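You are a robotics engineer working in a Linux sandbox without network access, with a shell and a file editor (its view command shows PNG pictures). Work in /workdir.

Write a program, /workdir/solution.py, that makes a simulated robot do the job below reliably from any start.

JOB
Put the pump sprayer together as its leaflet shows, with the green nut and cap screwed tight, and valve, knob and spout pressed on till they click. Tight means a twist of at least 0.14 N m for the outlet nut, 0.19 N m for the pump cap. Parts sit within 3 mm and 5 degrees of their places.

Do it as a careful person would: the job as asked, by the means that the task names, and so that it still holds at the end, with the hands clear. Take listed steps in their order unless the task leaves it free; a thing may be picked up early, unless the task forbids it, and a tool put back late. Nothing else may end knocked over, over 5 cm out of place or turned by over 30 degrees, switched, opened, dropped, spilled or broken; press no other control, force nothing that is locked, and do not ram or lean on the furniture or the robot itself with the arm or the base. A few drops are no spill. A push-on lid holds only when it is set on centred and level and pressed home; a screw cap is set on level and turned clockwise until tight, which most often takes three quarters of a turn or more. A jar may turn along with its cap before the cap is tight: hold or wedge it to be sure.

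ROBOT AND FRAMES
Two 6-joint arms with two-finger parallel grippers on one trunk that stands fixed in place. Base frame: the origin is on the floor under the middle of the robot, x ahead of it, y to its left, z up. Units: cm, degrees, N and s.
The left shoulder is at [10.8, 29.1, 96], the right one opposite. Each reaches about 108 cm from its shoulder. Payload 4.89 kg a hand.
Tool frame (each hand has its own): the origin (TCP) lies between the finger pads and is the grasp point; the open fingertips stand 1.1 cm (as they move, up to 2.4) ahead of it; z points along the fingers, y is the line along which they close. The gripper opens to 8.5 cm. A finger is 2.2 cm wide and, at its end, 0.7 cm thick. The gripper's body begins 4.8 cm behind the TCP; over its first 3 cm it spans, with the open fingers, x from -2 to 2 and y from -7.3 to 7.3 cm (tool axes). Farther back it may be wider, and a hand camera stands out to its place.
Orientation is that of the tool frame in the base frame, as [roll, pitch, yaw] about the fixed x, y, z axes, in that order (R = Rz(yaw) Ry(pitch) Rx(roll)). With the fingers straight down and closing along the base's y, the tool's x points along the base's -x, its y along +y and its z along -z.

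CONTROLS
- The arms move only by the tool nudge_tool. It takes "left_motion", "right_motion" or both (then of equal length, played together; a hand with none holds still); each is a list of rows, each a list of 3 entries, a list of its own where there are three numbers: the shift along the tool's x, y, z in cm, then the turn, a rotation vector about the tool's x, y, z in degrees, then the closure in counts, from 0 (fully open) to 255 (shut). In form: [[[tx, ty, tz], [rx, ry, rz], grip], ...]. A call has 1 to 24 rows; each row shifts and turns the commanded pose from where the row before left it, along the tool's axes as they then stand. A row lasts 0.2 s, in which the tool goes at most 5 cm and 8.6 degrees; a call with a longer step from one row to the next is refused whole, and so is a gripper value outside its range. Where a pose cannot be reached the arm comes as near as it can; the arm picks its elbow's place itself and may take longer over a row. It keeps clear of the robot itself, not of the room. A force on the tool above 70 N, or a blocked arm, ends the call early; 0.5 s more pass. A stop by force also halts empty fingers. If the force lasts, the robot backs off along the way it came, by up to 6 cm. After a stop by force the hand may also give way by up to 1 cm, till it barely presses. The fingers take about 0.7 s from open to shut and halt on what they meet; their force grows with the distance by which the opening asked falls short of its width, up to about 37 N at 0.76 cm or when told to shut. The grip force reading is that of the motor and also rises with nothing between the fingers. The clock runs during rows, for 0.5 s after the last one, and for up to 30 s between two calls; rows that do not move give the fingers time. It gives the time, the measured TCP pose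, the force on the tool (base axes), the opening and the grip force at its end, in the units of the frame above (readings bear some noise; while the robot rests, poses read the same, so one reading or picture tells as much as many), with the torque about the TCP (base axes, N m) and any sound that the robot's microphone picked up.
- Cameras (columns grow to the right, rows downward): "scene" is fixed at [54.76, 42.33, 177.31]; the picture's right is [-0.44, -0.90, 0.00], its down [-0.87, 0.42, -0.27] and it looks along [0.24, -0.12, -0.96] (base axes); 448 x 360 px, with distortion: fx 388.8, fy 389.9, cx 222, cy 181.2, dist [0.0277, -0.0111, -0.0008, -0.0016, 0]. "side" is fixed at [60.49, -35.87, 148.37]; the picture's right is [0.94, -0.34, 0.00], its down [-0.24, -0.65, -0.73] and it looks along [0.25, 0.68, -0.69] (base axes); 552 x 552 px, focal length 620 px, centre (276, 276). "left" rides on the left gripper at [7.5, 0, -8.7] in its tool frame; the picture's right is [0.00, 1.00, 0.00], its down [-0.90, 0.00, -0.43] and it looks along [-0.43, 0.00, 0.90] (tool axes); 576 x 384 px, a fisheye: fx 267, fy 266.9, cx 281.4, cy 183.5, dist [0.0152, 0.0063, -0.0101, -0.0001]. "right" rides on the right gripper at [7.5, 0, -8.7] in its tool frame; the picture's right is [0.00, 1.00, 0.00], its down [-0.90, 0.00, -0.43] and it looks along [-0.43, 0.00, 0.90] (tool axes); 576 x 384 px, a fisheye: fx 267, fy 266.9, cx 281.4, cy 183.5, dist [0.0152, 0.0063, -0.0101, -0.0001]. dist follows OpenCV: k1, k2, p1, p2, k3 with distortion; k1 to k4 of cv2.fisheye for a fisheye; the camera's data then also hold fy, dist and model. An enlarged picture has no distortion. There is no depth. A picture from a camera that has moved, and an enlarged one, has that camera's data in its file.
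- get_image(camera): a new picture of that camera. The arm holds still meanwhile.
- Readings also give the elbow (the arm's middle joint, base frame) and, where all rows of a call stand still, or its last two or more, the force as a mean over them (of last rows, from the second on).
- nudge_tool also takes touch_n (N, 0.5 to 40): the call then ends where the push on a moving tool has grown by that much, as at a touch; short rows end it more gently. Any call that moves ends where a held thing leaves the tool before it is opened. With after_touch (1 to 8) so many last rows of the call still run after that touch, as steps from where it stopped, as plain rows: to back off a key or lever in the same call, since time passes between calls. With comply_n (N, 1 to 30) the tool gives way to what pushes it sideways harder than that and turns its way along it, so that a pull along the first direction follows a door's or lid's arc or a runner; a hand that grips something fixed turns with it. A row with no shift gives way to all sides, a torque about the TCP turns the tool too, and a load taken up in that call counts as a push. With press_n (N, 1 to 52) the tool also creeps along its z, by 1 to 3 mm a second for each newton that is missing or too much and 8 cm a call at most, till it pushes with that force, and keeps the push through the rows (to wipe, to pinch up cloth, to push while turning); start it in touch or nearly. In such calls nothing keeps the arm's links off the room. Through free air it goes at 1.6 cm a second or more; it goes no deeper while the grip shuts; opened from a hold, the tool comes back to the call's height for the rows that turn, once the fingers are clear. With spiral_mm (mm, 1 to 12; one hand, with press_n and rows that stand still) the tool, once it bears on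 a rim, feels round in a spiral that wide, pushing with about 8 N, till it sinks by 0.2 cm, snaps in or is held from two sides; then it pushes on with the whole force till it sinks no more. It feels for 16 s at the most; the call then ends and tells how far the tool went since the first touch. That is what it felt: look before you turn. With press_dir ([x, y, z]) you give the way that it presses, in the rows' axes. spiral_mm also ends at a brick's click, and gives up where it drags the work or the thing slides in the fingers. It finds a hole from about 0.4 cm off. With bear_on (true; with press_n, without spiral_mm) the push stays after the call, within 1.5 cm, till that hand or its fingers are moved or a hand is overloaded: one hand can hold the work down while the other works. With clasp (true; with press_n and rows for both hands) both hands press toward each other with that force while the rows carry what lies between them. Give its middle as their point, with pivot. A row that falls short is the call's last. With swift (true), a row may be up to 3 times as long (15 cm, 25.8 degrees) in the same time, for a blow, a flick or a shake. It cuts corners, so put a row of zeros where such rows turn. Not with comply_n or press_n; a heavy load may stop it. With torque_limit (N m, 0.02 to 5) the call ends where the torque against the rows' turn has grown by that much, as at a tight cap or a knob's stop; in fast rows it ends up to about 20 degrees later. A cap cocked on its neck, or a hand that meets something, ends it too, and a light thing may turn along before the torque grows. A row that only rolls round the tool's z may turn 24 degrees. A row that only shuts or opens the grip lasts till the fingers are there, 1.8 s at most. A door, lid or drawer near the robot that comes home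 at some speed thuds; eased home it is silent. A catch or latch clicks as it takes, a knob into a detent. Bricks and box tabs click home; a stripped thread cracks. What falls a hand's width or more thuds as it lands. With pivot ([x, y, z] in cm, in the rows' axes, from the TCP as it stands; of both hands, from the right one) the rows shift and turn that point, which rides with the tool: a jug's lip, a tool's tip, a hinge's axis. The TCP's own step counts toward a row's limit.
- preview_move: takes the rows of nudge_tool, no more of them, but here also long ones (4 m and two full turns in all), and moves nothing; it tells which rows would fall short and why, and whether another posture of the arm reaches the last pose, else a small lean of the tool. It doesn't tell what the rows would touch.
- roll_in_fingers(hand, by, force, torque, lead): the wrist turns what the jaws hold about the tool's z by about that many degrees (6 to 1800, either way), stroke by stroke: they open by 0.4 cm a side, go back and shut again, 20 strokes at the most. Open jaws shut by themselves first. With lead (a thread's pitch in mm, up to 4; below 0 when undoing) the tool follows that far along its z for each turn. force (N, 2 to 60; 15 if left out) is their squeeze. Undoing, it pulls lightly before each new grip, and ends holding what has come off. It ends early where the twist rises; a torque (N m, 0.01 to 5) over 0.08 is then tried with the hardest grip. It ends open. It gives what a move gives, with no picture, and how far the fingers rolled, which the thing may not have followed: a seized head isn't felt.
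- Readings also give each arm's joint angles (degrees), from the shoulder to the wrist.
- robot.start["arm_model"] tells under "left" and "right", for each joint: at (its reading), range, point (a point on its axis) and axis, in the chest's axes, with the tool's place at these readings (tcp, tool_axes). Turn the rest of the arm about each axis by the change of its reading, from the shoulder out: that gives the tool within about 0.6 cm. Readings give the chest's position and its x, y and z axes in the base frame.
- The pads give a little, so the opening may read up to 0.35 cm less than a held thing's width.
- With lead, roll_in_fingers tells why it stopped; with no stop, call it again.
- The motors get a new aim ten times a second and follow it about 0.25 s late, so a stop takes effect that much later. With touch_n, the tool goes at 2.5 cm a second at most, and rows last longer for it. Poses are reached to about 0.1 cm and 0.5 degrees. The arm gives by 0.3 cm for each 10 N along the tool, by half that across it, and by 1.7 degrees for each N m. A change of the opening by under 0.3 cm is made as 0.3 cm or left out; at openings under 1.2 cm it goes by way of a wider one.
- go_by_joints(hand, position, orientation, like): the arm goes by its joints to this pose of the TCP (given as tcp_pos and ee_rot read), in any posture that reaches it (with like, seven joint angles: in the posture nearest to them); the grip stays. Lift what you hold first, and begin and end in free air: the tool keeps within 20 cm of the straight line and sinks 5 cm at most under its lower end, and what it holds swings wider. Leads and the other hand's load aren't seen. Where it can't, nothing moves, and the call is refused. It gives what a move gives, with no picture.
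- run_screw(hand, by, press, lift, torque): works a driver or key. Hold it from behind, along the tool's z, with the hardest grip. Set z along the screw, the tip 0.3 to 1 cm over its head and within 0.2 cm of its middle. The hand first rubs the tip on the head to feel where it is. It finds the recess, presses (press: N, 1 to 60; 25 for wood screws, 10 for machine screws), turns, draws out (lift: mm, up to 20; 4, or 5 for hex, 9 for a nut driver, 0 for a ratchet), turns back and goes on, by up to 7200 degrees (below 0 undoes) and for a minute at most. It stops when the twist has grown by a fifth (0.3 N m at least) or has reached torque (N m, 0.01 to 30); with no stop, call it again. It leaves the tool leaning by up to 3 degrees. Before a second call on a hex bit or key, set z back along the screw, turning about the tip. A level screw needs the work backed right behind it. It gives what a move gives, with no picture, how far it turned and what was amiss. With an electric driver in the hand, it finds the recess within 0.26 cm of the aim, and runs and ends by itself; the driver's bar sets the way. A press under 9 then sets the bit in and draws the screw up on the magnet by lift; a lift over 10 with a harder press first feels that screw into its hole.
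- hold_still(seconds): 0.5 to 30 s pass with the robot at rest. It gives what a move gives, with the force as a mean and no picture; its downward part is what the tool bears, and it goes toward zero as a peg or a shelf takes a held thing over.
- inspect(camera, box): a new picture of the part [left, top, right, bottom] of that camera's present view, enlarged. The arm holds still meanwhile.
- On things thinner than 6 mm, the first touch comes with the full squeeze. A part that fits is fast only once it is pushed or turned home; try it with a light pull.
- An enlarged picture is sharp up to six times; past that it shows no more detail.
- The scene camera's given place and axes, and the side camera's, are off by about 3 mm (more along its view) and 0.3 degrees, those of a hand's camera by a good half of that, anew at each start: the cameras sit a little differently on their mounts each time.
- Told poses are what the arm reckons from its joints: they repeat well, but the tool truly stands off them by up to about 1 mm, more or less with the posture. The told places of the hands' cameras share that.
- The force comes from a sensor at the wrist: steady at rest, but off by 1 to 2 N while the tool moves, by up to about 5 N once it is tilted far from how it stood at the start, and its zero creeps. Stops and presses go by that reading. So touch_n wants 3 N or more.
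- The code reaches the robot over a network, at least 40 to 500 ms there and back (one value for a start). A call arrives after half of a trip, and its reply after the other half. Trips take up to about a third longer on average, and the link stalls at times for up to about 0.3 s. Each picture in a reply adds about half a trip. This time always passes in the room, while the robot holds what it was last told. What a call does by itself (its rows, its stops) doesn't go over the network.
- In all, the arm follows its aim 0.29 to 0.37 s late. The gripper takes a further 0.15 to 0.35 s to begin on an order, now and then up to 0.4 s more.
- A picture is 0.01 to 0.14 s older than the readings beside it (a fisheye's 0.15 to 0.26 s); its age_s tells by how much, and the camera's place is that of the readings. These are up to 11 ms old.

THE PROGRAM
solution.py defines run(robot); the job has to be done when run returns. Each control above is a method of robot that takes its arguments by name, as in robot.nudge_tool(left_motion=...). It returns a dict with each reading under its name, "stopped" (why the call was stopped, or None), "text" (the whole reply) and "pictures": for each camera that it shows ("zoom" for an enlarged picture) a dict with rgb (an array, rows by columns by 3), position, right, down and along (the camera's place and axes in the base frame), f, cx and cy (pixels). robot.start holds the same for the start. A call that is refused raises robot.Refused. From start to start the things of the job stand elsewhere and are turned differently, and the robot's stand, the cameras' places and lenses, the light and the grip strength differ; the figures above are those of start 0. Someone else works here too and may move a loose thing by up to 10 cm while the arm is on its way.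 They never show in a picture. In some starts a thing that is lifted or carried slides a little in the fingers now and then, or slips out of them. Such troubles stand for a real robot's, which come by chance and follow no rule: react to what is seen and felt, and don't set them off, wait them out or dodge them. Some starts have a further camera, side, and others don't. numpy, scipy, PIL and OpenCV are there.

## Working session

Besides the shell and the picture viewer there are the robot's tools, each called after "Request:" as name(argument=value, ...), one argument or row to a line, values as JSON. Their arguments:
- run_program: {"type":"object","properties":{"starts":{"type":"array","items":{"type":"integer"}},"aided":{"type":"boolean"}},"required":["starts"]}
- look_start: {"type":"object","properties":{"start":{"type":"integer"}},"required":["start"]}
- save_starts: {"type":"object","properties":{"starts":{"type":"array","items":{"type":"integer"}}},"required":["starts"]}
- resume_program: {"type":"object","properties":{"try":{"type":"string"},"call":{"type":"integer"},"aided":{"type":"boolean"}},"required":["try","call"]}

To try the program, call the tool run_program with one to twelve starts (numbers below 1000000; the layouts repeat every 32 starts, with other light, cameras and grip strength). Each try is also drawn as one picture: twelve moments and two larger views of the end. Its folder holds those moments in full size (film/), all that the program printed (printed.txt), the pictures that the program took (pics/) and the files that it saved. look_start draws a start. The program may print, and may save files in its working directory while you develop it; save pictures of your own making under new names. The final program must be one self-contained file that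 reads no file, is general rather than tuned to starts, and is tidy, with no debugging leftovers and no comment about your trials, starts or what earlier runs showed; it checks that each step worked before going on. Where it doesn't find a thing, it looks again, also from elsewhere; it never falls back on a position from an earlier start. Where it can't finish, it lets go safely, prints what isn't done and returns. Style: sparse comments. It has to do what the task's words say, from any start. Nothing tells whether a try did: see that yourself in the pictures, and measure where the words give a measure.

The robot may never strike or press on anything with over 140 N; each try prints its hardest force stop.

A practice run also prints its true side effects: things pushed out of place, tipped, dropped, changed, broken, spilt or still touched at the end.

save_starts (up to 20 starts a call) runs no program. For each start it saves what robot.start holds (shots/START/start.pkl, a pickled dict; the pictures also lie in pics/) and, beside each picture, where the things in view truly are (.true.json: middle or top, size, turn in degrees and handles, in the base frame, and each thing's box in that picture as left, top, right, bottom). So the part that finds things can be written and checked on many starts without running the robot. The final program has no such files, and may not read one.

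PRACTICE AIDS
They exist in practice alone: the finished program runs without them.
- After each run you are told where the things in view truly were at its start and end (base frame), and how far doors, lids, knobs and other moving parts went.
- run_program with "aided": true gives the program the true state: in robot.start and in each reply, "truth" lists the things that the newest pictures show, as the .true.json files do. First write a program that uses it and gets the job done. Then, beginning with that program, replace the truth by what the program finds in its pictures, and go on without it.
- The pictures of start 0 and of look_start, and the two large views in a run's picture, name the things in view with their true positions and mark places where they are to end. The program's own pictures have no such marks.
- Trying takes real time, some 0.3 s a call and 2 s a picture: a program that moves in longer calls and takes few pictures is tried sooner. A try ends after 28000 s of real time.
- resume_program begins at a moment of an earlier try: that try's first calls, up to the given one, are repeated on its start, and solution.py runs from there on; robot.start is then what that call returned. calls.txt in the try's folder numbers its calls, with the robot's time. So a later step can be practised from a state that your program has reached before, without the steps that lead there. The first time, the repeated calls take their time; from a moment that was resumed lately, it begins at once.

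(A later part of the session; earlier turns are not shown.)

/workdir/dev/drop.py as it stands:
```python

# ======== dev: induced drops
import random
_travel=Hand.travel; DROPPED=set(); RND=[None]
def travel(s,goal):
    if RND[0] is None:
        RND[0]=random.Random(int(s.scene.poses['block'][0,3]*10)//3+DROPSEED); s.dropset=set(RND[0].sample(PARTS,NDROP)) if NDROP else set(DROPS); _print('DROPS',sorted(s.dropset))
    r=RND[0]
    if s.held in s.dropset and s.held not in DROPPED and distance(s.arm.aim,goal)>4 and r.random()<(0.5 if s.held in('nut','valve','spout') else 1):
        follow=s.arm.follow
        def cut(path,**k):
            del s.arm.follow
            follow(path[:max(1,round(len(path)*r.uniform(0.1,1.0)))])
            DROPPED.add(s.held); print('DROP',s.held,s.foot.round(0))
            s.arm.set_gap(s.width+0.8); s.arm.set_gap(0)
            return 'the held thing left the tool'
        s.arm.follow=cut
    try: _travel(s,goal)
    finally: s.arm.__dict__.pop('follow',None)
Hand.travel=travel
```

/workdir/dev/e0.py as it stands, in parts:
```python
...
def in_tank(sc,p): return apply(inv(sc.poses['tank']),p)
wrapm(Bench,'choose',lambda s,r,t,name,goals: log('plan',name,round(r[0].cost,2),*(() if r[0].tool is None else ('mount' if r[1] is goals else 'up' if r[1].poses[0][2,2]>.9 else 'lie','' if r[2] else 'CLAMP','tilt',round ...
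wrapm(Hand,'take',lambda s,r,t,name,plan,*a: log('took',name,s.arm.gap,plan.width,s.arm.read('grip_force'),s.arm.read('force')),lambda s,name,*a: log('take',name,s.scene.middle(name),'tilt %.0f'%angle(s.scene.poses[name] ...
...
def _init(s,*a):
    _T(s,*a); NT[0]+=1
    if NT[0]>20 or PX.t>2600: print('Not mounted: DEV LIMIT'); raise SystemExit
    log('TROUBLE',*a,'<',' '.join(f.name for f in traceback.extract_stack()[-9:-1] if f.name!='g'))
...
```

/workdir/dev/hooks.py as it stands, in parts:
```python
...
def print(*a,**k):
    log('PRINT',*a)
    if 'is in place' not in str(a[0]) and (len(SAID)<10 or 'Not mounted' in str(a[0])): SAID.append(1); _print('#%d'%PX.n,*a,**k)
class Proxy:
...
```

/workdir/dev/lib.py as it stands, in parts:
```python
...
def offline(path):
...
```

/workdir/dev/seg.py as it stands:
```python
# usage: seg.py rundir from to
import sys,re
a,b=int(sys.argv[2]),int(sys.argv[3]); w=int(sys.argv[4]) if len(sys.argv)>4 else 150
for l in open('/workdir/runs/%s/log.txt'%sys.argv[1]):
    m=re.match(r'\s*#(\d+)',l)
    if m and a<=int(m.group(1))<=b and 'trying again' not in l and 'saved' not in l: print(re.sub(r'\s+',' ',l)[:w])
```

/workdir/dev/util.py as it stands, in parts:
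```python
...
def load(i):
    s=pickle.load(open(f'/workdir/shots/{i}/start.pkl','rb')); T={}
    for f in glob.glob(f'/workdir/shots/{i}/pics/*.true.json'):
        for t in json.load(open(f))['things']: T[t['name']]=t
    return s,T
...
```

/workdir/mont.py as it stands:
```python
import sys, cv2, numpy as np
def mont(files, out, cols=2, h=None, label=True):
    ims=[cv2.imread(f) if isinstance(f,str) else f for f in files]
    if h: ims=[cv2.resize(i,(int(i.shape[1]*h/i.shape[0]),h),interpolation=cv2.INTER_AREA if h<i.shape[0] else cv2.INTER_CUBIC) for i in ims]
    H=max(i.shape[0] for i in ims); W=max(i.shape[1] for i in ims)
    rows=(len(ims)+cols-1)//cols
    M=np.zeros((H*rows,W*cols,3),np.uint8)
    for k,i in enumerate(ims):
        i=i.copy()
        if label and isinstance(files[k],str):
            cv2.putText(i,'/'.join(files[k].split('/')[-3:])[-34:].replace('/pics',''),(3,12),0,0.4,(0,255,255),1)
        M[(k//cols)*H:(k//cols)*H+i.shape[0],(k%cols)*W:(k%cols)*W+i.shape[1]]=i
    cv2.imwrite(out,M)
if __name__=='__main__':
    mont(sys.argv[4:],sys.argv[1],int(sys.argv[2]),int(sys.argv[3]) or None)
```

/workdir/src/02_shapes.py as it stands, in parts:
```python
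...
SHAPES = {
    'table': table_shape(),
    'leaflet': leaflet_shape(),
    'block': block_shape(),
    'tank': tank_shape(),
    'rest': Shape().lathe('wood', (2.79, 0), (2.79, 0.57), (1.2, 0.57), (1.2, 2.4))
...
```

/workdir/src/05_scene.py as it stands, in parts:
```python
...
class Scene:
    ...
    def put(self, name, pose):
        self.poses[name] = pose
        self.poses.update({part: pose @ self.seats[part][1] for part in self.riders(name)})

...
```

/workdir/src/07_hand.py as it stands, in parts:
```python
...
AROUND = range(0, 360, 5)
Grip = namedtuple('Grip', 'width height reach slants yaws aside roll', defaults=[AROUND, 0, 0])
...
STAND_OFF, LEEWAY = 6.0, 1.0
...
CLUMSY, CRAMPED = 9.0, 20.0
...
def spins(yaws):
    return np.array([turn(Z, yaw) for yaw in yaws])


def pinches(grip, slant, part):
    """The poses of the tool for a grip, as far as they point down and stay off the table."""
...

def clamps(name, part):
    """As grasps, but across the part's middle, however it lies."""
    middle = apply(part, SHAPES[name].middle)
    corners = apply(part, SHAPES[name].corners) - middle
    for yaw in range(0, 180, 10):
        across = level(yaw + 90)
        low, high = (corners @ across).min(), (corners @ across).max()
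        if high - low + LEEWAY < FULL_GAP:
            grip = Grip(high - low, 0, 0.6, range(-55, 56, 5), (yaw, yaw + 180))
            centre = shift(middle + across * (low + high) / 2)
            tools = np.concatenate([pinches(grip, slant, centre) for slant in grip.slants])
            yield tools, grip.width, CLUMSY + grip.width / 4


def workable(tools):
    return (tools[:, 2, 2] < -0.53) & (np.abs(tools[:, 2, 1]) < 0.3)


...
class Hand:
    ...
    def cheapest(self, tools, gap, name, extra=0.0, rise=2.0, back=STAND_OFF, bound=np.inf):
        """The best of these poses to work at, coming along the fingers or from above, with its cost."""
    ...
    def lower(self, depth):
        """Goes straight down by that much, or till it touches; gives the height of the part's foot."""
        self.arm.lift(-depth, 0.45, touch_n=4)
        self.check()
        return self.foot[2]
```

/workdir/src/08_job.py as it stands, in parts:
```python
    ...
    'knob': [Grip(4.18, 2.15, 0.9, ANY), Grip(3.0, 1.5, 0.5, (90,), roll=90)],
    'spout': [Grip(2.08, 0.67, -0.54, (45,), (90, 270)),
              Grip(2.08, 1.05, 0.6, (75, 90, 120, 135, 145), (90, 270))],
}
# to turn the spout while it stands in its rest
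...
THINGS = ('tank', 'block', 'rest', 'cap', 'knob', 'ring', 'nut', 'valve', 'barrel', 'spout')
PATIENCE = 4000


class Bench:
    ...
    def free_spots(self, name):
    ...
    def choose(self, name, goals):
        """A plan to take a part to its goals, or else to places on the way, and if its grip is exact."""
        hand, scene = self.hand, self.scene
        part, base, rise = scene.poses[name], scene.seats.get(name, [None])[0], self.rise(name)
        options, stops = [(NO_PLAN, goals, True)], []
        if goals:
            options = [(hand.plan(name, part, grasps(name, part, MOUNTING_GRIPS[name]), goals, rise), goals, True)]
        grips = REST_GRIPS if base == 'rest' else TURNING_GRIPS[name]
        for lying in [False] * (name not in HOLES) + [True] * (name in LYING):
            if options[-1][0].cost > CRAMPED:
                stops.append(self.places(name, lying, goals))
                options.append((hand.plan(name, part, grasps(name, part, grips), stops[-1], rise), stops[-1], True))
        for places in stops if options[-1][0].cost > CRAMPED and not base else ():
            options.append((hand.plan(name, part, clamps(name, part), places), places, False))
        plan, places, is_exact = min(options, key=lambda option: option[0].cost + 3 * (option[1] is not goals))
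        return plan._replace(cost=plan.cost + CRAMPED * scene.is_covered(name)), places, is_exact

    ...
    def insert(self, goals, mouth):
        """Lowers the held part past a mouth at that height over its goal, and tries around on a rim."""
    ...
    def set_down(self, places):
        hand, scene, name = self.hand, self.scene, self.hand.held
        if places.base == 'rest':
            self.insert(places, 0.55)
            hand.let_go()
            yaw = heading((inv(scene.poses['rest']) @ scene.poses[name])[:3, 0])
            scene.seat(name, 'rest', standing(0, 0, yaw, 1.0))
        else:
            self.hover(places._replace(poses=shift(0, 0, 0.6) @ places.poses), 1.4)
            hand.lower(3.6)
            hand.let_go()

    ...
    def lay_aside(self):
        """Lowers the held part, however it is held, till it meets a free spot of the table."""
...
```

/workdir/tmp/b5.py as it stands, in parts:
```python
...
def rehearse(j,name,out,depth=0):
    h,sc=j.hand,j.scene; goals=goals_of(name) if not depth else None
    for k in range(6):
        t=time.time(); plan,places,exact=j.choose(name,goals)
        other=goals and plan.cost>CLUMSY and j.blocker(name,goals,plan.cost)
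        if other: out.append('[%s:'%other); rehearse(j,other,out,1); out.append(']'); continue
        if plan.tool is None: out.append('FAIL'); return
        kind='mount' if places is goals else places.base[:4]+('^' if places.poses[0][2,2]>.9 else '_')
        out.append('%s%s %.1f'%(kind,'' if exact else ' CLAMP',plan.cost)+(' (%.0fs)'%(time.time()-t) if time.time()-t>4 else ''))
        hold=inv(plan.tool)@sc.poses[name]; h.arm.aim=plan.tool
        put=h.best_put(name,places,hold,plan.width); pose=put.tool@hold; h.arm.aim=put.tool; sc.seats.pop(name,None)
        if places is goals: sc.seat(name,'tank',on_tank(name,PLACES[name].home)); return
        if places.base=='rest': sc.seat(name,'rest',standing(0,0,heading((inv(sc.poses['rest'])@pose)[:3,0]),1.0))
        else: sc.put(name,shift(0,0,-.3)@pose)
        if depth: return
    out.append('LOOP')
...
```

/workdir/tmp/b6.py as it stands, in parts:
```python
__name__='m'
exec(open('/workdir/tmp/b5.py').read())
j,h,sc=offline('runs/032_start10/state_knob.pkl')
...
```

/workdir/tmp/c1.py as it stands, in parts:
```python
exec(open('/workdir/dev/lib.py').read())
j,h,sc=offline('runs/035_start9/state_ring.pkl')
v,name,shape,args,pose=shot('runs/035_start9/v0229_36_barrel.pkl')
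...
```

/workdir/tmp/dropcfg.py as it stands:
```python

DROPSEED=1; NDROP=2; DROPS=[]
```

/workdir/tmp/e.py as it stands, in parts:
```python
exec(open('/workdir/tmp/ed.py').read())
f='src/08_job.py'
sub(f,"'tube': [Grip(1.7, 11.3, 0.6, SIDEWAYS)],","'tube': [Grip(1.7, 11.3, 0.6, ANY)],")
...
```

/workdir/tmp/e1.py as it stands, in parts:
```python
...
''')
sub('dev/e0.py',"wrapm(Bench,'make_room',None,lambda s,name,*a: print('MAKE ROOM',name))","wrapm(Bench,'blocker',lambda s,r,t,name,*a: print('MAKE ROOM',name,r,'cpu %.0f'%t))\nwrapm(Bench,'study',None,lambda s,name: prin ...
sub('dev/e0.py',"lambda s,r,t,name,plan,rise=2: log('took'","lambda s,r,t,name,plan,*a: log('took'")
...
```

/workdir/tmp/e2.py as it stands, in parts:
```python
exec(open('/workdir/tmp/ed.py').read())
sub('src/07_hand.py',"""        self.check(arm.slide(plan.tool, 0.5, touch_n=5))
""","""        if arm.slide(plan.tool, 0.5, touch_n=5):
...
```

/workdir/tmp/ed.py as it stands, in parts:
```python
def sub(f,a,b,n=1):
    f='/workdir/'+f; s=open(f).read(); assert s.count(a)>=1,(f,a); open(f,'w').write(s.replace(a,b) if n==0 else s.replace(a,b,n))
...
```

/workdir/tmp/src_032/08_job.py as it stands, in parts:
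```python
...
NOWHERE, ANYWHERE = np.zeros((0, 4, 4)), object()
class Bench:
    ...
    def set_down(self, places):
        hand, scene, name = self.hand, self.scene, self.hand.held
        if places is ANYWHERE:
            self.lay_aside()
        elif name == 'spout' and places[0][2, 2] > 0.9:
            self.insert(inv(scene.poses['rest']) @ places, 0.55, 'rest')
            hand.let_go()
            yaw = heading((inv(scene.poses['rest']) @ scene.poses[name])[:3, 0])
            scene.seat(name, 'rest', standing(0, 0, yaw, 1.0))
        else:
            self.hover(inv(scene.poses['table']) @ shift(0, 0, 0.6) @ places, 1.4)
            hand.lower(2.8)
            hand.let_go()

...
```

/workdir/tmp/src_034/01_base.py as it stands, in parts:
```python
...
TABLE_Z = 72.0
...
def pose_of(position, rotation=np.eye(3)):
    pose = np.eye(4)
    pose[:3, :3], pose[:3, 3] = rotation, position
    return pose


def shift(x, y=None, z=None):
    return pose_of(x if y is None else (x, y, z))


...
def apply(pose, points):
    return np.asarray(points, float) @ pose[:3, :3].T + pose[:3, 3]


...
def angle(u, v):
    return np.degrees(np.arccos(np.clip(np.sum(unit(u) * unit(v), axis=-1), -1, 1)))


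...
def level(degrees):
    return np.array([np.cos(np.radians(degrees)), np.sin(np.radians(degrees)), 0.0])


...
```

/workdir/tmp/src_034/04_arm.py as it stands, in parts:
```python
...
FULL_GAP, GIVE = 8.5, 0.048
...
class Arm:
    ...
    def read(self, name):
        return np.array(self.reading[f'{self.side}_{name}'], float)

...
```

```bash
cd /workdir && python3 - <<'E'
exec(open('tmp/ed.py').read())
sub('src/08_job.py',"""    'spout': [Grip(2.08, 0.67, -0.54, (45,), (90, 270)),
              Grip(2.08, 1.05, 0.6, (75, 90, 120, 135, 145), (90, 270))],
""","""    'spout': [Grip(2.08, 0.67, -0.54, (45,), (90, 270)), Grip(2.08, 1.05, 0.6, (75, 90), (90, 270)),
              Grip(2.08, 2.2, 0, (125, 135, 145), (90, 270))],
""")
between('src/07_hand.py',"def clamps(name, part):","def workable(",'''def clamps(name, part):
    """As grasps, but across the part however it lies: at its middle, or toward the end of a long one."""
    shape = SHAPES[name]
    skin = apply(part, shape.skin(0.4))
    for along, yaw in itertools.product((0, -3, 3) if shape.extent > 5 else (0,), range(0, 180, 10)):
        point, across = apply(part, shape.middle + along * Z), level(yaw + 90)
        between = skin[np.abs((skin - point) @ level(yaw)) < 1.5] - point
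        low, high = np.percentile(between @ across, (0, 100))
        if high - low + LEEWAY < FULL_GAP:
            grip = Grip(high - low, 0, 0.6, range(-55, 56, 5), (yaw, yaw + 180))
            centre = shift(point + across * (low + high) / 2)
            tools = np.concatenate([pinches(grip, slant, centre) for slant in grip.slants])
            yield tools, grip.width, CLUMSY + grip.width / 4 + abs(along) / 3


''')
sub('src/08_job.py',"""        for places in stops if options[-1][0].cost > CRAMPED and not base else ():
            options.append((hand.plan(name, part, clamps(name, part), places), places, False))
        plan, places, is_exact = min(options, key=lambda option: option[0].cost + 3 * (option[1] is not goals))
""","""        for places in [*stops, ANYWHERE] if options[-1][0].cost > CRAMPED and not base else ():
            options.append((hand.plan(name, part, clamps(name, part), places), places, False))
        plan, places, is_exact = min(options, key=lambda option: option[0].cost + 3 * (option[1] is not goals)
                                     + CLUMSY * (option[1] is ANYWHERE))
""")
sub('src/08_job.py',"PATIENCE = 4000\n","# in place of goals: a part is only moved into the open\nANYWHERE = ()\nPATIENCE = 4000\n")
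sub('src/08_job.py',"""        if places.base == 'rest':
            self.insert(places, 0.55)""","""        if places is ANYWHERE:
            self.lay_aside()
        elif places.base == 'rest':
            self.insert(places, 0.55)""")
sub('dev/e0.py',"'mount' if r[1] is goals else","'mount' if r[1] is goals else 'any' if not r[1] else")
sub('tmp/b5.py',"        kind='mount' if","        if places is ANYWHERE: out.append('ANY %.1f tilt %.0f'%(plan.cost,angle(plan.tool[:3,2],-Z))); return\n        kind='mount' if")
E
cat > tmp/c2.py <<'E'
__name__='m'
exec(open('/workdir/tmp/b5.py').read())
j,h,sc=offline('runs/035_start9/state_ring.pkl')
sc.put('barrel',pickle.load(open('tmp/barrel9.pkl','rb')))
out=[]; rehearse(j,'barrel',out); print(out)
j,h,sc=offline('runs/035_start11/state_knob.pkl')
sc.put('spout',pickle.load(open('tmp/spout11.pkl','rb')))
out=[]; rehearse(j,'spout',out); print(out)
E
python3 tmp/c2.py
```

```text
['tabl_ CLAMP 17.1 (19s)', 'mount 5.5']
['tabl_ 9.5 (12s)', 'rest^ 4.9 (9s)', 'mount 5.2']
```

```bash
cd /workdir && python3 - <<'E'
exec(open('tmp/ed.py').read())
between('src/08_job.py',"        tools = np.array([pose_of(spot + (TABLE_Z + size + 2)","        hand.lower(size + 2)","""        opening, turned = min(size, FULL_GAP - LEEWAY), spins(AROUND[::6]) @ pose_of((0, 0, 0), hand.arm.aim[:3, :3])
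        tools = np.concatenate([shift(spot + (TABLE_Z + size / 2 + 2) * Z) @ turned for spot in self.free_spots(name)])
        tool = hand.cheapest(tools, opening + LEEWAY, name).tool
        hand.travel(shift(0, 0, size / 2) @ (tools[0] if tool is None else tool))
""")
E
printf '\nDROPSEED=2; NDROP=4; DROPS=[]\n' > tmp/dropcfg.py && sed -i 's/NT\[0\]>20 or PX.t>2600/NT[0]>24 or PX.t>3000/' dev/e0.py && sed -i 's/len(SAID)<10/len(SAID)<0/' dev/hooks.py && ./build.sh dev/hooks.py dev/e0.py tmp/dropcfg.py dev/drop.py; cat dev/sum.py
```

```text
2192 solution.py
# usage: sum.py 031  -> judge each try from its log's last truth
import sys,glob,re,os
for d in sorted(glob.glob('/workdir/runs/%s_start*'%sys.argv[1]),key=lambda d:int(d.split('start')[1])):
    L=open(d+'/log.txt').read().split('\n')
    ev=[re.sub(r' <.*','',l.split(' ',2)[2])[:60].replace('TROUBLE ','').replace('PRINT ','')+'@'+l.split()[0][1:] for l in L if re.search('TROUBLE|FIND|MAKE ROOM|STUDY|DROP|Not mounted',l)]
    print(d.split('/')[-1],L[-2].split()[:2],'done',sum('PRINT The' in l and 'in place' in l for l in L),[l.split('-> ')[1] for l in L if 'tighten' in l],'|',' ; '.join(ev)[:600])
```

Request:
run_program(
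  starts=[33,34,35,36,38,39,40,42],
  aided=true,
)

```text
start 33: the program ran to its end; ended at 455 s after 252 calls; force stops 0; side effects: ps seal on the floor; picture: runs/036_start33/film.png
truly, at the start (base frame, cm): sprayer tank middle [81.9, 31.2, 78.5], turned -176.0 degrees; suction tube middle [72.3, 44.9, 79.1], turned -64.0 degrees; sealing ring middle [61.2, 9.1, 72.4], turned 44.0 degrees; pump barrel middle [78.8, 53.6, 76.9], turned -47.0 degrees; pump plunger middle [78.2, 47.7, 80.0], turned -64.0 degrees; outlet nut middle [79.4, -2.3, 73.4], turned -157.0 degrees; safety valve middle [57.7, 35.9, 73.2], turned 19.0 degrees; pump cap middle [83.7, 19.4, 73.5], turned 163.0 degrees; pump knob middle [59.6, 18.4, 73.5], turned -111.0 degrees; spray spout middle [66.6, -1.2, 72.9], turned -151.0 degrees; parts block middle [77.9, 47.6, 75.7], turned -64.0 degrees; spout rest middle [67.2, 19.3, 73.2], turned -90.0 degrees
truly, at the end (base frame, cm): sprayer tank middle [82.0, 31.3, 78.5], turned -177.0 degrees; suction tube middle [89.5, 31.7, 79.1], turned -108.0 degrees; sealing ring middle [-90.8, -52.0, 2.8], turned 4.0 degrees; pump barrel middle [78.8, 53.6, 76.9], turned -47.0 degrees; pump plunger middle [78.2, 47.7, 80.0], turned -64.0 degrees; outlet nut middle [89.5, 31.7, 84.7], turned -31.0 degrees; safety valve middle [84.7, 36.1, 84.4], turned -113.0 degrees; pump cap middle [83.7, 19.4, 73.5], turned 163.0 degrees; pump knob middle [59.6, 18.4, 73.5], turned -111.0 degrees; spray spout middle [66.6, -1.2, 72.9], turned -151.0 degrees
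DROPS ['barrel', 'cap', 'plunger', 'ring']
#248 Not mounted: ring, barrel, plunger, cap, knob, spout. The reason: the ring is not to be found.
real cpu 37

start 34: the program ran to its end; ended at 1132 s after 663 calls; force stops 0; side effects: none; picture: runs/036_start34/film.png
truly, at the start (base frame, cm): sprayer tank middle [74.7, 37.8, 78.5], turned -97.0 degrees; suction tube middle [63.2, 55.0, 79.1], turned -90.0 degrees; sealing ring middle [77.0, 10.2, 72.4], turned -95.0 degrees; pump barrel middle [65.4, 63.2, 76.9], turned -178.0 degrees; pump plunger middle [69.7, 55.0, 80.0], turned -90.0 degrees; outlet nut middle [56.9, 19.8, 73.4], turned 48.0 degrees; safety valve middle [88.2, 39.6, 73.2], turned 89.0 degrees; pump cap middle [71.2, 21.5, 73.5], turned -100.0 degrees; pump knob middle [84.7, 21.9, 73.5], turned -77.0 degrees; spray spout middle [65.2, 5.3, 72.9], turned 39.0 degrees; parts block middle [69.5, 55.0, 75.7], turned -90.0 degrees; spout rest middle [62.2, 29.3, 73.2], turned -90.0 degrees
truly, at the end (base frame, cm): sprayer tank middle [73.1, 38.1, 78.5], turned -123.0 degrees; suction tube middle [77.2, 44.5, 79.1], turned -117.0 degrees; sealing ring middle [74.8, 40.7, 82.8], turned -88.0 degrees; pump barrel middle [74.7, 40.5, 80.9], turned 123.0 degrees; pump plunger middle [74.7, 40.5, 83.6], turned -128.0 degrees; outlet nut middle [77.3, 44.5, 84.7], turned 120.0 degrees; safety valve middle [70.9, 43.1, 84.4], turned -93.0 degrees; pump cap middle [74.7, 40.6, 84.8], turned -115.0 degrees; pump knob middle [74.7, 40.5, 90.6], turned 12.0 degrees; spray spout middle [78.0, 45.6, 87.4], turned -124.0 degrees
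DROPS ['cap', 'knob', 'ring', 'valve']
real cpu 116

start 35: the program ran to its end; ended at 399 s after 283 calls; force stops 0; side effects: none; picture: runs/036_start35/film.png
truly, at the start (base frame, cm): sprayer tank middle [80.7, 30.5, 78.5], turned -35.0 degrees; suction tube middle [79.8, 46.2, 79.1], turned -83.0 degrees; sealing ring middle [64.8, 29.3, 72.4], turned -8.0 degrees; pump barrel middle [62.6, 37.8, 76.9], turned 131.0 degrees; pump plunger middle [86.3, 47.0, 80.0], turned -83.0 degrees; outlet nut middle [83.4, 9.5, 73.4], turned -68.0 degrees; safety valve middle [85.2, 0.4, 73.2], turned -161.0 degrees; pump cap middle [66.1, 4.9, 73.5], turned -134.0 degrees; pump knob middle [65.5, -3.3, 73.5], turned 126.0 degrees; spray spout middle [74.7, 5.7, 72.9], turned -67.0 degrees; spout rest middle [72.2, 19.3, 73.2], turned -90.0 degrees; parts block middle [86.0, 47.0, 75.7], turned -83.0 degrees
truly, at the end (base frame, cm): sprayer tank middle [81.1, 31.4, 78.5], turned -29.0 degrees; suction tube middle [74.5, 35.1, 79.1], turned -144.0 degrees; sealing ring middle [75.0, 47.8, 74.7], turned -75.0 degrees; pump barrel middle [62.8, 37.8, 76.9], turned 141.0 degrees; pump plunger middle [86.3, 47.0, 80.0], turned -83.0 degrees; outlet nut middle [74.5, 35.1, 84.7], turned -159.0 degrees; safety valve middle [76.2, 28.8, 84.4], turned -120.0 degrees; pump cap middle [66.1, 4.9, 73.5], turned -134.0 degrees; pump knob middle [65.5, -3.3, 73.5], turned 126.0 degrees; spray spout middle [74.7, 5.7, 72.9], turned -67.0 degrees
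DROPS ['barrel', 'plunger', 'ring', 'spout']
#279 Not mounted: ring, barrel, plunger, cap, knob, spout. The reason: the ring is not to be found.
real cpu 42

start 36: the program ran to its end; ended at 927 s after 571 calls; force stops 0; side effects: none; picture: runs/036_start36/film.png
truly, at the start (base frame, cm): sprayer tank middle [72.5, -36.3, 78.5], turned -74.0 degrees; suction tube middle [77.5, -19.8, 79.1], turned -131.0 degrees; sealing ring middle [46.1, -42.1, 72.4], turned 5.0 degrees; pump barrel middle [94.1, -32.3, 76.9], turned -47.0 degrees; pump plunger middle [82.4, -24.1, 80.0], turned -131.0 degrees; outlet nut middle [54.8, -62.1, 73.4], turned 40.0 degrees; safety valve middle [66.7, -57.7, 73.2], turned -132.0 degrees; pump cap middle [60.5, -24.8, 73.5], turned 165.0 degrees; pump knob middle [63.0, -50.8, 73.5], turned -155.0 degrees; spray spout middle [54.5, -47.8, 72.9], turned 90.0 degrees; spout rest middle [57.6, -37.4, 73.2], turned -135.0 degrees
truly, at the end (base frame, cm): sprayer tank middle [72.4, -35.4, 78.5], turned -78.0 degrees; suction tube middle [70.9, -28.0, 79.1], turned -140.0 degrees; sealing ring middle [71.9, -32.4, 82.8], turned -30.0 degrees; pump barrel middle [89.0, -38.8, 73.8], turned -107.0 degrees; pump plunger middle [71.7, -32.4, 79.3], turned -148.0 degrees; outlet nut middle [70.9, -27.9, 84.7], turned 135.0 degrees; safety valve middle [67.3, -33.4, 84.4], turned 74.0 degrees; pump cap middle [71.8, -32.4, 84.9], turned 138.0 degrees; pump knob middle [34.6, -62.8, 73.8], turned -163.0 degrees; spray spout middle [54.5, -47.8, 72.9], turned 90.0 degrees
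DROPS ['knob', 'ring', 'spout', 'valve']
#567 Not mounted: knob, spout. The reason: the knob is not to be found.
real cpu 93

start 38: the program ran to its end; ended at 1602 s after 910 calls; force stops 0; side effects: none; picture: runs/036_start38/film.png
truly, at the start (base frame, cm): sprayer tank middle [75.7, 30.6, 78.5], turned -35.0 degrees; suction tube middle [74.2, 49.8, 79.1], turned -108.0 degrees; sealing ring middle [58.5, 31.2, 72.4], turned 93.0 degrees; pump barrel middle [59.6, 26.0, 76.9], turned 23.0 degrees; pump plunger middle [80.4, 47.8, 80.0], turned -108.0 degrees; outlet nut middle [70.8, -2.6, 73.4], turned -116.0 degrees; safety valve middle [85.7, 4.8, 73.2], turned 4.0 degrees; pump cap middle [64.3, 9.7, 73.5], turned 20.0 degrees; pump knob middle [89.9, 13.2, 73.5], turned 77.0 degrees; spray spout middle [60.0, 36.1, 72.9], turned 67.0 degrees; spout rest middle [67.2, 19.3, 73.2], turned -90.0 degrees
truly, at the end (base frame, cm): sprayer tank middle [75.3, 30.6, 78.5], turned -30.0 degrees; suction tube middle [68.7, 34.5, 79.1], turned 11.0 degrees; sealing ring middle [72.6, 32.1, 82.8], turned 23.0 degrees; pump barrel middle [72.6, 32.1, 80.9], turned 14.0 degrees; pump plunger middle [72.6, 32.1, 83.6], turned -121.0 degrees; outlet nut middle [68.7, 34.4, 84.7], turned -158.0 degrees; safety valve middle [70.3, 28.1, 84.4], turned 151.0 degrees; pump cap middle [72.7, 32.1, 84.9], turned 139.0 degrees; pump knob middle [72.6, 32.1, 90.6], turned 91.0 degrees; spray spout middle [67.5, 35.1, 87.4], turned -30.0 degrees
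DROPS ['cap', 'plunger', 'tube', 'valve']
real cpu 148

start 39: the program ran to its end; ended at 271 s after 114 calls; force stops 0; side effects: none; picture: runs/036_start39/film.png
truly, at the start (base frame, cm): sprayer tank middle [82.5, 33.4, 78.5], turned -2.0 degrees; suction tube middle [69.2, 47.4, 79.1], turned -94.0 degrees; sealing ring middle [94.8, 4.4, 72.4], turned 3.0 degrees; pump barrel middle [93.1, 51.0, 76.9], turned 144.0 degrees; pump plunger middle [75.6, 46.9, 80.0], turned -94.0 degrees; outlet nut middle [68.1, 32.3, 73.4], turned 51.0 degrees; safety valve middle [64.2, 12.3, 73.2], turned -89.0 degrees; pump cap middle [76.7, -3.1, 73.5], turned -101.0 degrees; pump knob middle [89.2, 11.8, 73.5], turned -116.0 degrees; spray spout middle [72.2, 3.9, 72.9], turned 9.0 degrees
truly, at the end (base frame, cm): sprayer tank middle [82.5, 33.4, 78.5], turned -2.0 degrees; suction tube middle [78.4, 39.9, 72.6], turned -85.0 degrees; sealing ring middle [94.8, 4.4, 72.4], turned 3.0 degrees; pump barrel middle [93.1, 51.0, 76.9], turned 144.0 degrees; pump plunger middle [93.9, 23.2, 72.9], turned -33.0 degrees; outlet nut middle [64.2, 27.9, 73.4], turned 39.0 degrees; safety valve middle [64.2, 12.3, 73.2], turned -89.0 degrees; pump cap middle [76.7, -3.1, 73.5], turned -101.0 degrees; pump knob middle [98.0, 12.0, 73.5], turned -117.0 degrees; spray spout middle [72.2, 3.9, 72.9], turned 9.0 degrees
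DROPS ['barrel', 'knob', 'nut', 'tube']
#110 Not mounted: tube, nut, valve, ring, barrel, plunger, cap, knob, spout. The reason: there is no room to take the tube.
real cpu 132

start 40: the program ran to its end; ended at 750 s after 345 calls; force stops 0; side effects: none; picture: runs/036_start40/film.png
truly, at the start (base frame, cm): sprayer tank middle [83.3, 43.7, 78.5], turned -21.0 degrees; suction tube middle [70.1, 58.2, 79.1], turned -79.0 degrees; sealing ring middle [79.8, 8.7, 72.4], turned -6.0 degrees; pump barrel middle [64.9, 44.3, 76.9], turned -150.0 degrees; pump plunger middle [76.4, 59.5, 80.0], turned -79.0 degrees; outlet nut middle [62.8, 11.7, 73.4], turned -7.0 degrees; safety valve middle [85.6, 26.4, 73.2], turned 175.0 degrees; pump cap middle [64.5, 29.8, 73.5], turned 96.0 degrees; pump knob middle [76.9, 16.4, 73.5], turned 87.0 degrees; spray spout middle [62.5, 19.7, 72.9], turned 50.0 degrees; parts block middle [76.2, 59.5, 75.7], turned -79.0 degrees
truly, at the end (base frame, cm): sprayer tank middle [83.4, 44.0, 78.5], turned -22.0 degrees; suction tube middle [76.3, 46.9, 79.1], turned -130.0 degrees; sealing ring middle [80.5, 45.1, 82.8], turned 14.0 degrees; pump barrel middle [80.6, 45.3, 80.9], turned -147.0 degrees; pump plunger middle [87.1, 51.4, 72.9], turned -120.0 degrees; outlet nut middle [76.3, 46.9, 84.7], turned 92.0 degrees; safety valve middle [78.9, 40.9, 84.4], turned -113.0 degrees; pump cap middle [64.5, 29.8, 73.5], turned 96.0 degrees; pump knob middle [76.9, 16.4, 73.5], turned 87.0 degrees; spray spout middle [62.5, 19.7, 72.9], turned 50.0 degrees
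DROPS ['barrel', 'plunger', 'ring', 'spout']
#342 Not mounted: plunger, cap, knob, spout. The reason: there is no room to take the plunger.
real cpu 285

start 42: the program ran to its end; ended at 1232 s after 618 calls; force stops 0; side effects: ps knob on the floor; picture: runs/036_start42/film.png
truly, at the start (base frame, cm): sprayer tank middle [91.6, 38.2, 78.5], turned 3.0 degrees; suction tube middle [84.1, 53.9, 79.1], turned -83.0 degrees; sealing ring middle [84.9, 4.8, 72.4], turned 121.0 degrees; pump barrel middle [98.5, 17.3, 76.9], turned 158.0 degrees; pump plunger middle [90.6, 54.7, 80.0], turned -83.0 degrees; outlet nut middle [106.5, 11.0, 73.4], turned -160.0 degrees; safety valve middle [76.9, 39.5, 73.2], turned -59.0 degrees; pump cap middle [81.4, 13.1, 73.5], turned 91.0 degrees; pump knob middle [71.8, 23.4, 73.5], turned 69.0 degrees; spray spout middle [98.8, 7.8, 72.9], turned 123.0 degrees
truly, at the end (base frame, cm): sprayer tank middle [91.5, 37.3, 78.5], turned -13.0 degrees; suction tube middle [84.2, 39.1, 79.1], turned -137.0 degrees; sealing ring middle [88.6, 38.0, 82.8], turned -165.0 degrees; pump barrel middle [88.6, 38.1, 80.9], turned -138.0 degrees; pump plunger middle [88.6, 38.1, 83.6], turned -114.0 degrees; outlet nut middle [84.1, 39.1, 84.7], turned 101.0 degrees; safety valve middle [87.5, 33.6, 84.4], turned 65.0 degrees; pump cap middle [88.6, 38.0, 84.9], turned 107.0 degrees; pump knob middle [19.9, -41.2, 1.5], turned -38.0 degrees; spray spout middle [98.8, 7.8, 72.9], turned 123.0 degrees
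DROPS ['barrel', 'knob', 'ring', 'valve']
#614 Not mounted: knob, spout. The reason: the knob is not to be found.
real cpu 161
```

```bash
cd /workdir; sed -i 's/\[:600\]/[:int(sys.argv[2]) if len(sys.argv)>2 else 600]/' dev/sum.py; python3 dev/sum.py 036 1100; grep -H "left the tool" runs/036*/log.txt | cut -c1-120
```

```text
036_start33 ['#248', 't445'] done 3 ['15 0.24'] | FIND nut@65 ; DROP ring [61.  9. 85.]@200 ; the ring left the fingers@203 ; FIND ring@206 ; Not mounted: ring, barrel, plunger, cap, knob, spout. @248
036_start34 ['#659', 't1122'] done 9 ['10 0.24', '25 0.26'] | the tube left the fingers@34 ; FIND tube@37 ; the valve left the fingers@199 ; FIND valve@202 ; DROP valve [89. 38. 87.]@213 ; the valve left the fingers@216 ; FIND valve@219 ; DROP ring [77. 13. 88.]@283 ; the ring left the fingers@286 ; FIND ring@289 ; DROP cap [75. 41. 92.]@382 ; the cap left the fingers@385 ; DROP knob [81. 29. 92.]@515 ; the knob left the fingers@518 ; FIND knob@521 ; FIND knob@526 ; the spout cannot be made out in the fingers@609 ; there is no room to put the spout there@612
036_start35 ['#279', 't390'] done 3 ['5 0.27'] | the nut was missed@85 ; STUDY nut@88 ; FIND nut@91 ; DROP ring [60. 30. 96.]@231 ; the ring left the fingers@234 ; FIND ring@237 ; Not mounted: ring, barrel, plunger, cap, knob, spout. @279
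036_start36 ['#567', 't918'] done 7 ['10 0.25', '20 0.27'] | DROP valve [ 67. -59.  76.]@161 ; the valve left the fingers@164 ; FIND valve@167 ; DROP ring [ 46. -42.  88.]@231 ; the ring left the fingers@234 ; FIND ring@237 ; the barrel left the fingers@289 ; FIND barrel@292 ; the barrel left the fingers@325 ; DROP knob [ 68. -39.  92.]@507 ; the knob left the fingers@510 ; the knob is not seen in its place@525 ; FIND knob@525 ; Not mounted: knob, spout. The reason: the knob is not @567
036_start38 ['#906', 't1593'] done 9 ['15 0.26', '20 0.27'] | DROP tube [70. 38. 85.]@34 ; the tube left the fingers@37 ; the tube is not seen in its place@52 ; FIND tube@52 ; STUDY tube@54 ; the tube was missed@84 ; STUDY tube@87 ; the tube was missed@100 ; STUDY tube@103 ; the tube was missed@116 ; STUDY tube@119 ; the tube was missed@132 ; STUDY tube@135 ; the tube was missed@148 ; STUDY tube@151 ; MAKE ROOM tube knob cpu 7@154 ; STUDY knob@154 ; STUDY tube@190 ; FIND nut@288 ; DROP valve [79. -1. 76.]@404 ; the valve left the fingers@407 ; FIND valve@410 ; DROP plunger [80. 48. 84.]@498 ; the plunger left the fingers@501 ; FIND plunger@504 ; DROP cap [67. 17. 93.]@534 ; the cap left the fingers@537 ; FIND cap@540 ; the cap does not go in@647
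036_start39 ['#110', 't256'] done 0 [] | DROP tube [71. 41. 83.]@34 ; the tube left the fingers@37 ; FIND tube@40 ; STUDY tube@42 ; MAKE ROOM tube None cpu 6@45 ; MAKE ROOM tube nut cpu 8@49 ; DROP nut [63. 29. 80.]@58 ; the nut left the fingers@61 ; STUDY tube@64 ; there is no place to look from@64 ; MAKE ROOM tube plunger cpu 8@64 ; STUDY plunger@64 ; MAKE ROOM tube None cpu 6@80 ; there is no room to take the tube@80 ; STUDY tube@83 ; there is no place to look from@83 ; MAKE ROOM tube None cpu 6@83 ; there is no room to take the tube@83 ; STUDY tube@86 ; there is no place to look from@86 ; MAKE ROOM tube None cpu 6@86 ; there is no room to take the tube@86 ; STUDY tube@89 ; MAKE ROOM tube None cpu 6@92 ; there is no room to take the tube@92 ; STUDY tube@95 ; MAKE ROOM tube None cpu 6@98 ; there is no room to take the tube@98 ; STUDY tube@101 ; MAKE ROOM tube None cpu 6@104 ; there is no room to take the tube@104 ; STUDY tube@107 ; MAKE ROOM tube None cpu 6@110 ; there is no room to take the tube@110 ; Not mounted: tube, nut, valve, ring, barrel, plunger, @110
036_start40 ['#342', 't730'] done 5 ['10 0.25'] | DROP ring [80.  9. 78.]@195 ; the ring left the fingers@198 ; FIND ring@201 ; DROP barrel [81. 45. 88.]@232 ; the barrel left the fingers@235 ; DROP plunger [80. 49. 88.]@251 ; the plunger left the fingers@254 ; the plunger is not seen in its place@269 ; FIND plunger@269 ; STUDY plunger@271 ; MAKE ROOM plunger None cpu 9@274 ; there is no room to take the plunger@274 ; STUDY plunger@277 ; MAKE ROOM plunger None cpu 9@280 ; there is no room to take the plunger@280 ; STUDY plunger@283 ; MAKE ROOM plunger None cpu 10@286 ; MAKE ROOM plunger None cpu 9@290 ; there is no room to take the plunger@290 ; STUDY plunger@293 ; FIND plunger@296 ; MAKE ROOM plunger None cpu 11@298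 ; MAKE ROOM plunger None cpu 10@302 ; MAKE ROOM plunger None cpu 10@306 ; MAKE ROOM plunger None cpu 10@310 ; there is no room to take the plunger@310 ; STUDY plunger@313 ; MAKE ROOM plunger None cpu 10@316 ; MAKE ROOM plunger None cpu 9@320 ; there is no room to take the plunger@320 ; STUDY plunger@323 ; MAKE ROOM plunger None cpu 13@326 ; MAKE ROOM plunger None cpu 10@330 ; there is no room to take the plunger@330 ; S
036_start42 ['#614', 't1221'] done 7 ['15 0.24', '25 0.29'] | STUDY nut@46 ; FIND nut@49 ; MAKE ROOM nut barrel cpu 9@54 ; DROP barrel [95. 17. 74.]@63 ; the barrel left the fingers@66 ; STUDY nut@69 ; FIND nut@72 ; MAKE ROOM nut None cpu 4@77 ; DROP valve [76. 37. 76.]@207 ; the valve left the fingers@210 ; FIND valve@213 ; the valve was missed@224 ; STUDY valve@227 ; the valve was missed@239 ; STUDY valve@242 ; STUDY valve@260 ; DROP ring [87. 22. 89.]@295 ; the ring left the fingers@298 ; FIND ring@301 ; FIND barrel@323 ; STUDY barrel@328 ; MAKE ROOM barrel cap cpu 7@333 ; FIND tank@362 ; FIND tank@373 ; DROP knob [85. 35. 92.]@554 ; the knob left the fingers@557 ; the knob is not seen in its place@572 ; FIND knob@572 ; Not mounted: knob, spout. The reason: the knob is not @614
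runs/036_start34/log.txt:   #33 t62 nudge_tool: row 6 (left hand): the held thing left the tool  
runs/036_start34/log.txt:   #198 t336 nudge_tool: row 4 (left hand): the held thing left the tool  
runs/036_start34/log.txt:   #283 t476 nudge_tool: row 5 (left hand): the held thing left the tool  
runs/036_start36/log.txt:   #288 t457 nudge_tool: row 5 (right hand): the held thing left the tool  
runs/036_start36/log.txt:   #325 t517 nudge_tool: row 13 (right hand): the held thing left the tool  
```

```bash
cd /workdir && python3 dev/seg.py 036_start36 276 362 170 | grep -v "wind\|press" | head -70
```

```text
#279 t442 fit v0279_49_tank 0.75 d [-0.02 -0.01 0. ] r [ 0. -0. -0.1] 
#279 t442 VERIFY v0279_50_ring 0.69 d [ 0.09 0.02 -0. ] r [-0. -0. 1.8] 
#279 t442 done ring cpu 3 truth@279 [72.3, -32.9, 82.8] tilt 0 yaw -22.0 truth@279 [73.2, -35.7, 78.5] tilt 0 yaw -70.0 
#279 t442 PRINT The ring is in place. 
#279 t442 plan barrel 1.22 mount tilt 5 roll 18 cpu 0.5 
#283 t448 fit v0283_51_barrel 0.75 d [ 0.12 -0.01 0. ] r [ 0. -0.2 -0. ] 
#283 t448 take barrel [ 94.21 -32.28 76.95] tilt 0 truth@283 [94.1, -32.3, 76.9] tilt 0 yaw -47.0 
#287 t455 took barrel 4.04 4.08 39.0 [ 0.1 -0.4 0.2] 
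 #288 t457 nudge_tool: row 5 (right hand): the held thing left the tool 
#289 t458 TROUBLE the barrel left the fingers < mount bring insert hover travel travel check 
#289 t458 free_hand None 
#292 t463 PRINT FIND barrel 
#294 t464 SEARCH 5.0s v0294_52_barrel 0.60 d [0. 0. 0.] r [0. 0. 0.] 
#294 t464 found [ 89.58 -31.46 76.95] [0. 0. 1.] truth@294 [91.9, -32.3, 76.9] tilt 29 yaw -26.0 cpu 5.0 
#294 t464 plan barrel 1.53 mount tilt 0 roll 18 cpu 0.9 
#298 t474 fit v0298_53_barrel 0.63 d [-0.12 0.06 0. ] r [ 0. -0. -0.] 
#298 t474 fit v0298_54_barrel 0.63 d [-0.12 0.06 0. ] r [ 0. -0. -0.] 
#298 t474 SEARCH 4.2s v0298_55_barrel 0.53 d [0. 0. 0.] r [0. 0. 0.] 
#298 t474 take barrel [ 89.46 -31.41 76.95] tilt 0 truth@298 [91.9, -32.3, 76.9] tilt 29 yaw -26.0 
#302 t485 took barrel 4.04 4.08 38.7 [ 0.2 0.2 -0.9] 
#305 t490 fit v0305_56_barrel 0.43 d [0.17 0. 0.08] r [ 0. -0.7 -0. ] 
#305 t490 fit v0305_57_barrel 0.50 d [-1.26 0.06 -0.2 ] r [ 0. -16.5 0. ] 
#305 t490 fit v0305_58_tank 0.76 d [0.01 0. 0. ] r [ 0. -0. 0.] 
#308 t494 lower from [-0.02 0.01 13.45] truth@308 [74.9, -33.9, 90.4] tilt 28 yaw -32.0 
 #309 t497 nudge_tool: row 10 (right hand): touch 
#309 t497 lowered to [ 0.01 0.09 10.25] [0.6 0.1 0.5] 
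#316 t504 lower from [-0.07 0.01 10.57] truth@316 [74.9, -34.0, 87.7] tilt 30 yaw -32.0 
 #317 t506 nudge_tool: row 3 (right hand): touch 
#317 t506 lowered to [-0.05 -0.01 10.08] [-0.3 -0.5 -0.2] 
#321 t510 fit v0321_59_barrel 0.44 d [ 0.04 -0.03 0.02] r [0.2 0.1 0. ] 
#321 t510 fit v0321_60_barrel 0.54 d [-2.46 0.04 -0.54] r [ 0.2 -29.2 0. ] 
#321 t510 fit v0321_61_tank 0.77 d [-0.01 -0.04 0. ] r [ 0. 0. -0.] 
#324 t514 lower from [ 0.01 0.06 13.5 ] truth@324 [75.3, -34.3, 90.8] tilt 35 yaw -34.0 
 #325 t517 nudge_tool: row 13 (right hand): the held thing left the tool 
#325 t517 TROUBLE the barrel left the fingers < run mount bring insert lower check 
#325 t517 free_hand None 
#330 t522 fit v0330_62_tank 0.69 d [-0. 0.03 0. ] r [ 0. -0. -0.] 
#330 t522 VERIFY v0330_63_barrel 0.26 d [0. 0. 0.02] r [-0.1 0.1 -0.1] 
#333 t526 fit v0333_64_tank 0.70 d [ 0.04 -0.01 0. ] r [ 0. -0. 0.1] 
#333 t526 VERIFY v0333_65_barrel 0.31 d [0.01 0.01 0.07] r [-0.3 0.3 0.1] 
#335 t528 fit v0335_66_tank 0.70 d [-0. 0. 0.] r [ 0. -0. 0.] 
#335 t528 VERIFY v0335_67_barrel 0.29 d [0.01 0.01 0.07] r [-0.3 0.4 0.1] 
#338 t531 fit v0338_68_tank 0.71 d [-0. 0. 0.] r [ 0. -0. 0.] 
#338 t531 VERIFY v0338_69_barrel 0.33 d [0.01 0.01 0.08] r [-0.3 0.3 0.1] 
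#338 t531 done barrel cpu 15 truth@338 [89.0, -38.8, 73.8] tilt 87 yaw -107.0 truth@338 [73.2, -35.7, 78.5] tilt 0 yaw -70.0 
#338 t531 PRINT The barrel is in place. 
#338 t531 plan plunger 0.35 mount tilt 0 roll -1 cpu 0.1 
#342 t537 fit v0342_70_block 0.76 d [ 0.04 -0.03 0. ] r [ 0. 0. -0.1] 
#342 t537 fit v0342_71_plunger 0.89 d [-0.01 0. 0.01] r [ 0. 0.1 -0. ] 
#342 t537 take plunger [ 82.47 -24. 80.06] tilt 0 truth@342 [82.4, -24.1, 80.0] tilt 0 yaw -131.0 
#346 t545 took plunger 1.16 1.2 38.5 [-0.2 0. -0.4] 
#349 t548 fit v0349_72_plunger 0.69 d [-0.05 0.07 -0.05] r [ 0.2 -0.5 0. ] 
#349 t548 fit v0349_73_plunger 0.68 d [-0.07 0.07 -0.02] r [ 0.2 -0.4 0. ] 
#349 t548 fit v0349_74_tank 0.73 d [-0. 0.01 0. ] r [-0. -0. 0.] 
#354 t555 lower from [ 0.04 -0.02 14.3 ] truth@354 [72.2, -32.9, 93.2] tilt 0 yaw -140.0 
#355 t560 lowered to [-0.05 -0.05 4.62] [-0.1 -0.1 0.3] 
#360 t565 fit v0360_75_tank 0.62 d [-0.01 -0.01 0. ] r [ 0. -0. 0.] 
#360 t565 fit v0360_76_tank 0.62 d [ 2. -5.61 0. ] r [ 0. 0. -180.] 
#360 t565 VERIFY v0360_77_plunger 0.19 d [-0. 0.01 -0.06] r [-0.3 -0.4 -0. ] 
```

```bash
cd /workdir && R=runs/036_start36; python3 mont.py tmp/m.png 4 400 $R/v0294_52_barrel.jpg $R/v0298_53_barrel.jpg $R/v0305_56_barrel.jpg $R/v0305_57_barrel.jpg $R/v0321_59_barrel.jpg $R/v0321_60_barrel.jpg $R/v0333_65_barrel.jpg $R/v0338_69_barrel.jpg; grep -h "VERIFY" runs/03[1-6]*/log.txt | awk '{split($4,a,"_"); print a[3], $5}' | sort | awk '{s[$1]=s[$1]" "$2} END{for(k in s) print k, s[k]}'
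```

```text
barrel  0.26 0.29 0.31 0.33 0.73 0.79 0.82 0.84 0.85 0.85 0.86 0.89 0.89 0.90 0.91 0.91 0.92 0.92 0.93 0.93 0.94 0.94 0.94 0.95 0.96 0.96 0.96 0.96 0.97
cap  0.63 0.69 0.70 0.70 0.70 0.71 0.71 0.72 0.72 0.73 0.73 0.73 0.74 0.74 0.74 0.75 0.75 0.76 0.77 0.77 0.79 0.79 0.79 0.80
nut  0.49 0.52 0.52 0.54 0.57 0.57 0.58 0.58 0.58 0.58 0.59 0.59 0.59 0.61 0.61 0.61 0.63 0.63 0.63 0.64 0.64 0.65 0.65 0.66 0.67 0.68 0.69 0.69 0.70 0.70 0.71 0.72 0.72
ring  0.06 0.09 0.11 0.12 0.12 0.12 0.14 0.19 0.23 0.23 0.28 0.36 0.46 0.51 0.52 0.56 0.67 0.69 0.69 0.70 0.70 0.71 0.72 0.73 0.73 0.73 0.73 0.73 0.74 0.74 0.75 0.76 0.76 0.76 0.79 0.79 0.82 0.83
tube  0.00 0.70 0.72 0.75 0.75 0.79 0.80 0.83 0.83 0.84 0.84 0.85 0.85 0.86 0.88 0.88 0.89 0.90 0.91 0.92 0.92 0.94 0.95 0.95 0.95 0.95 0.96 0.96 0.96 0.96 0.97 0.97 0.98 0.98 1.00 none none none
spout  0.35 0.35 0.36 0.37 0.37 0.39 0.40 0.40 0.41 0.48 0.48 0.50 0.50 0.51 0.51 0.52 0.52 0.53 0.53 0.55 0.58 0.58 0.59 0.60 0.62 0.62 0.63 0.63 0.64 0.65 0.66 0.67 0.68 0.69 0.69 0.74 0.75 0.75 0.75 0.77 0.80 0.85 0.85 0.86 0.88 0.93 0.94 0.94 0.95 0.96 0.96
plunger  0.09 0.10 0.18 0.19 0.23 0.24 0.43 0.74 0.79 0.80 0.81 0.82 0.84 0.86 0.86 0.86 0.89 0.89 0.90 0.90 0.90 0.90 0.91 0.93 0.93 0.94 0.95 0.95 0.95 0.95
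knob  0.00 0.00 0.00 0.00 0.00 0.00 0.00 0.01 0.81 0.83 0.85 0.91 0.94 0.94 0.95 0.96 0.97 0.97 0.98 0.98 0.99 0.99 0.99 1.00 1.00 1.00 1.00 1.00 1.00
valve  0.73 0.77 0.78 0.80 0.82 0.84 0.85 0.85 0.86 0.86 0.88 0.88 0.88 0.89 0.89 0.89 0.90 0.90 0.90 0.90 0.91 0.92 0.92 0.92 0.92 0.93 0.93 0.93 0.93 0.93 0.94 0.95
```

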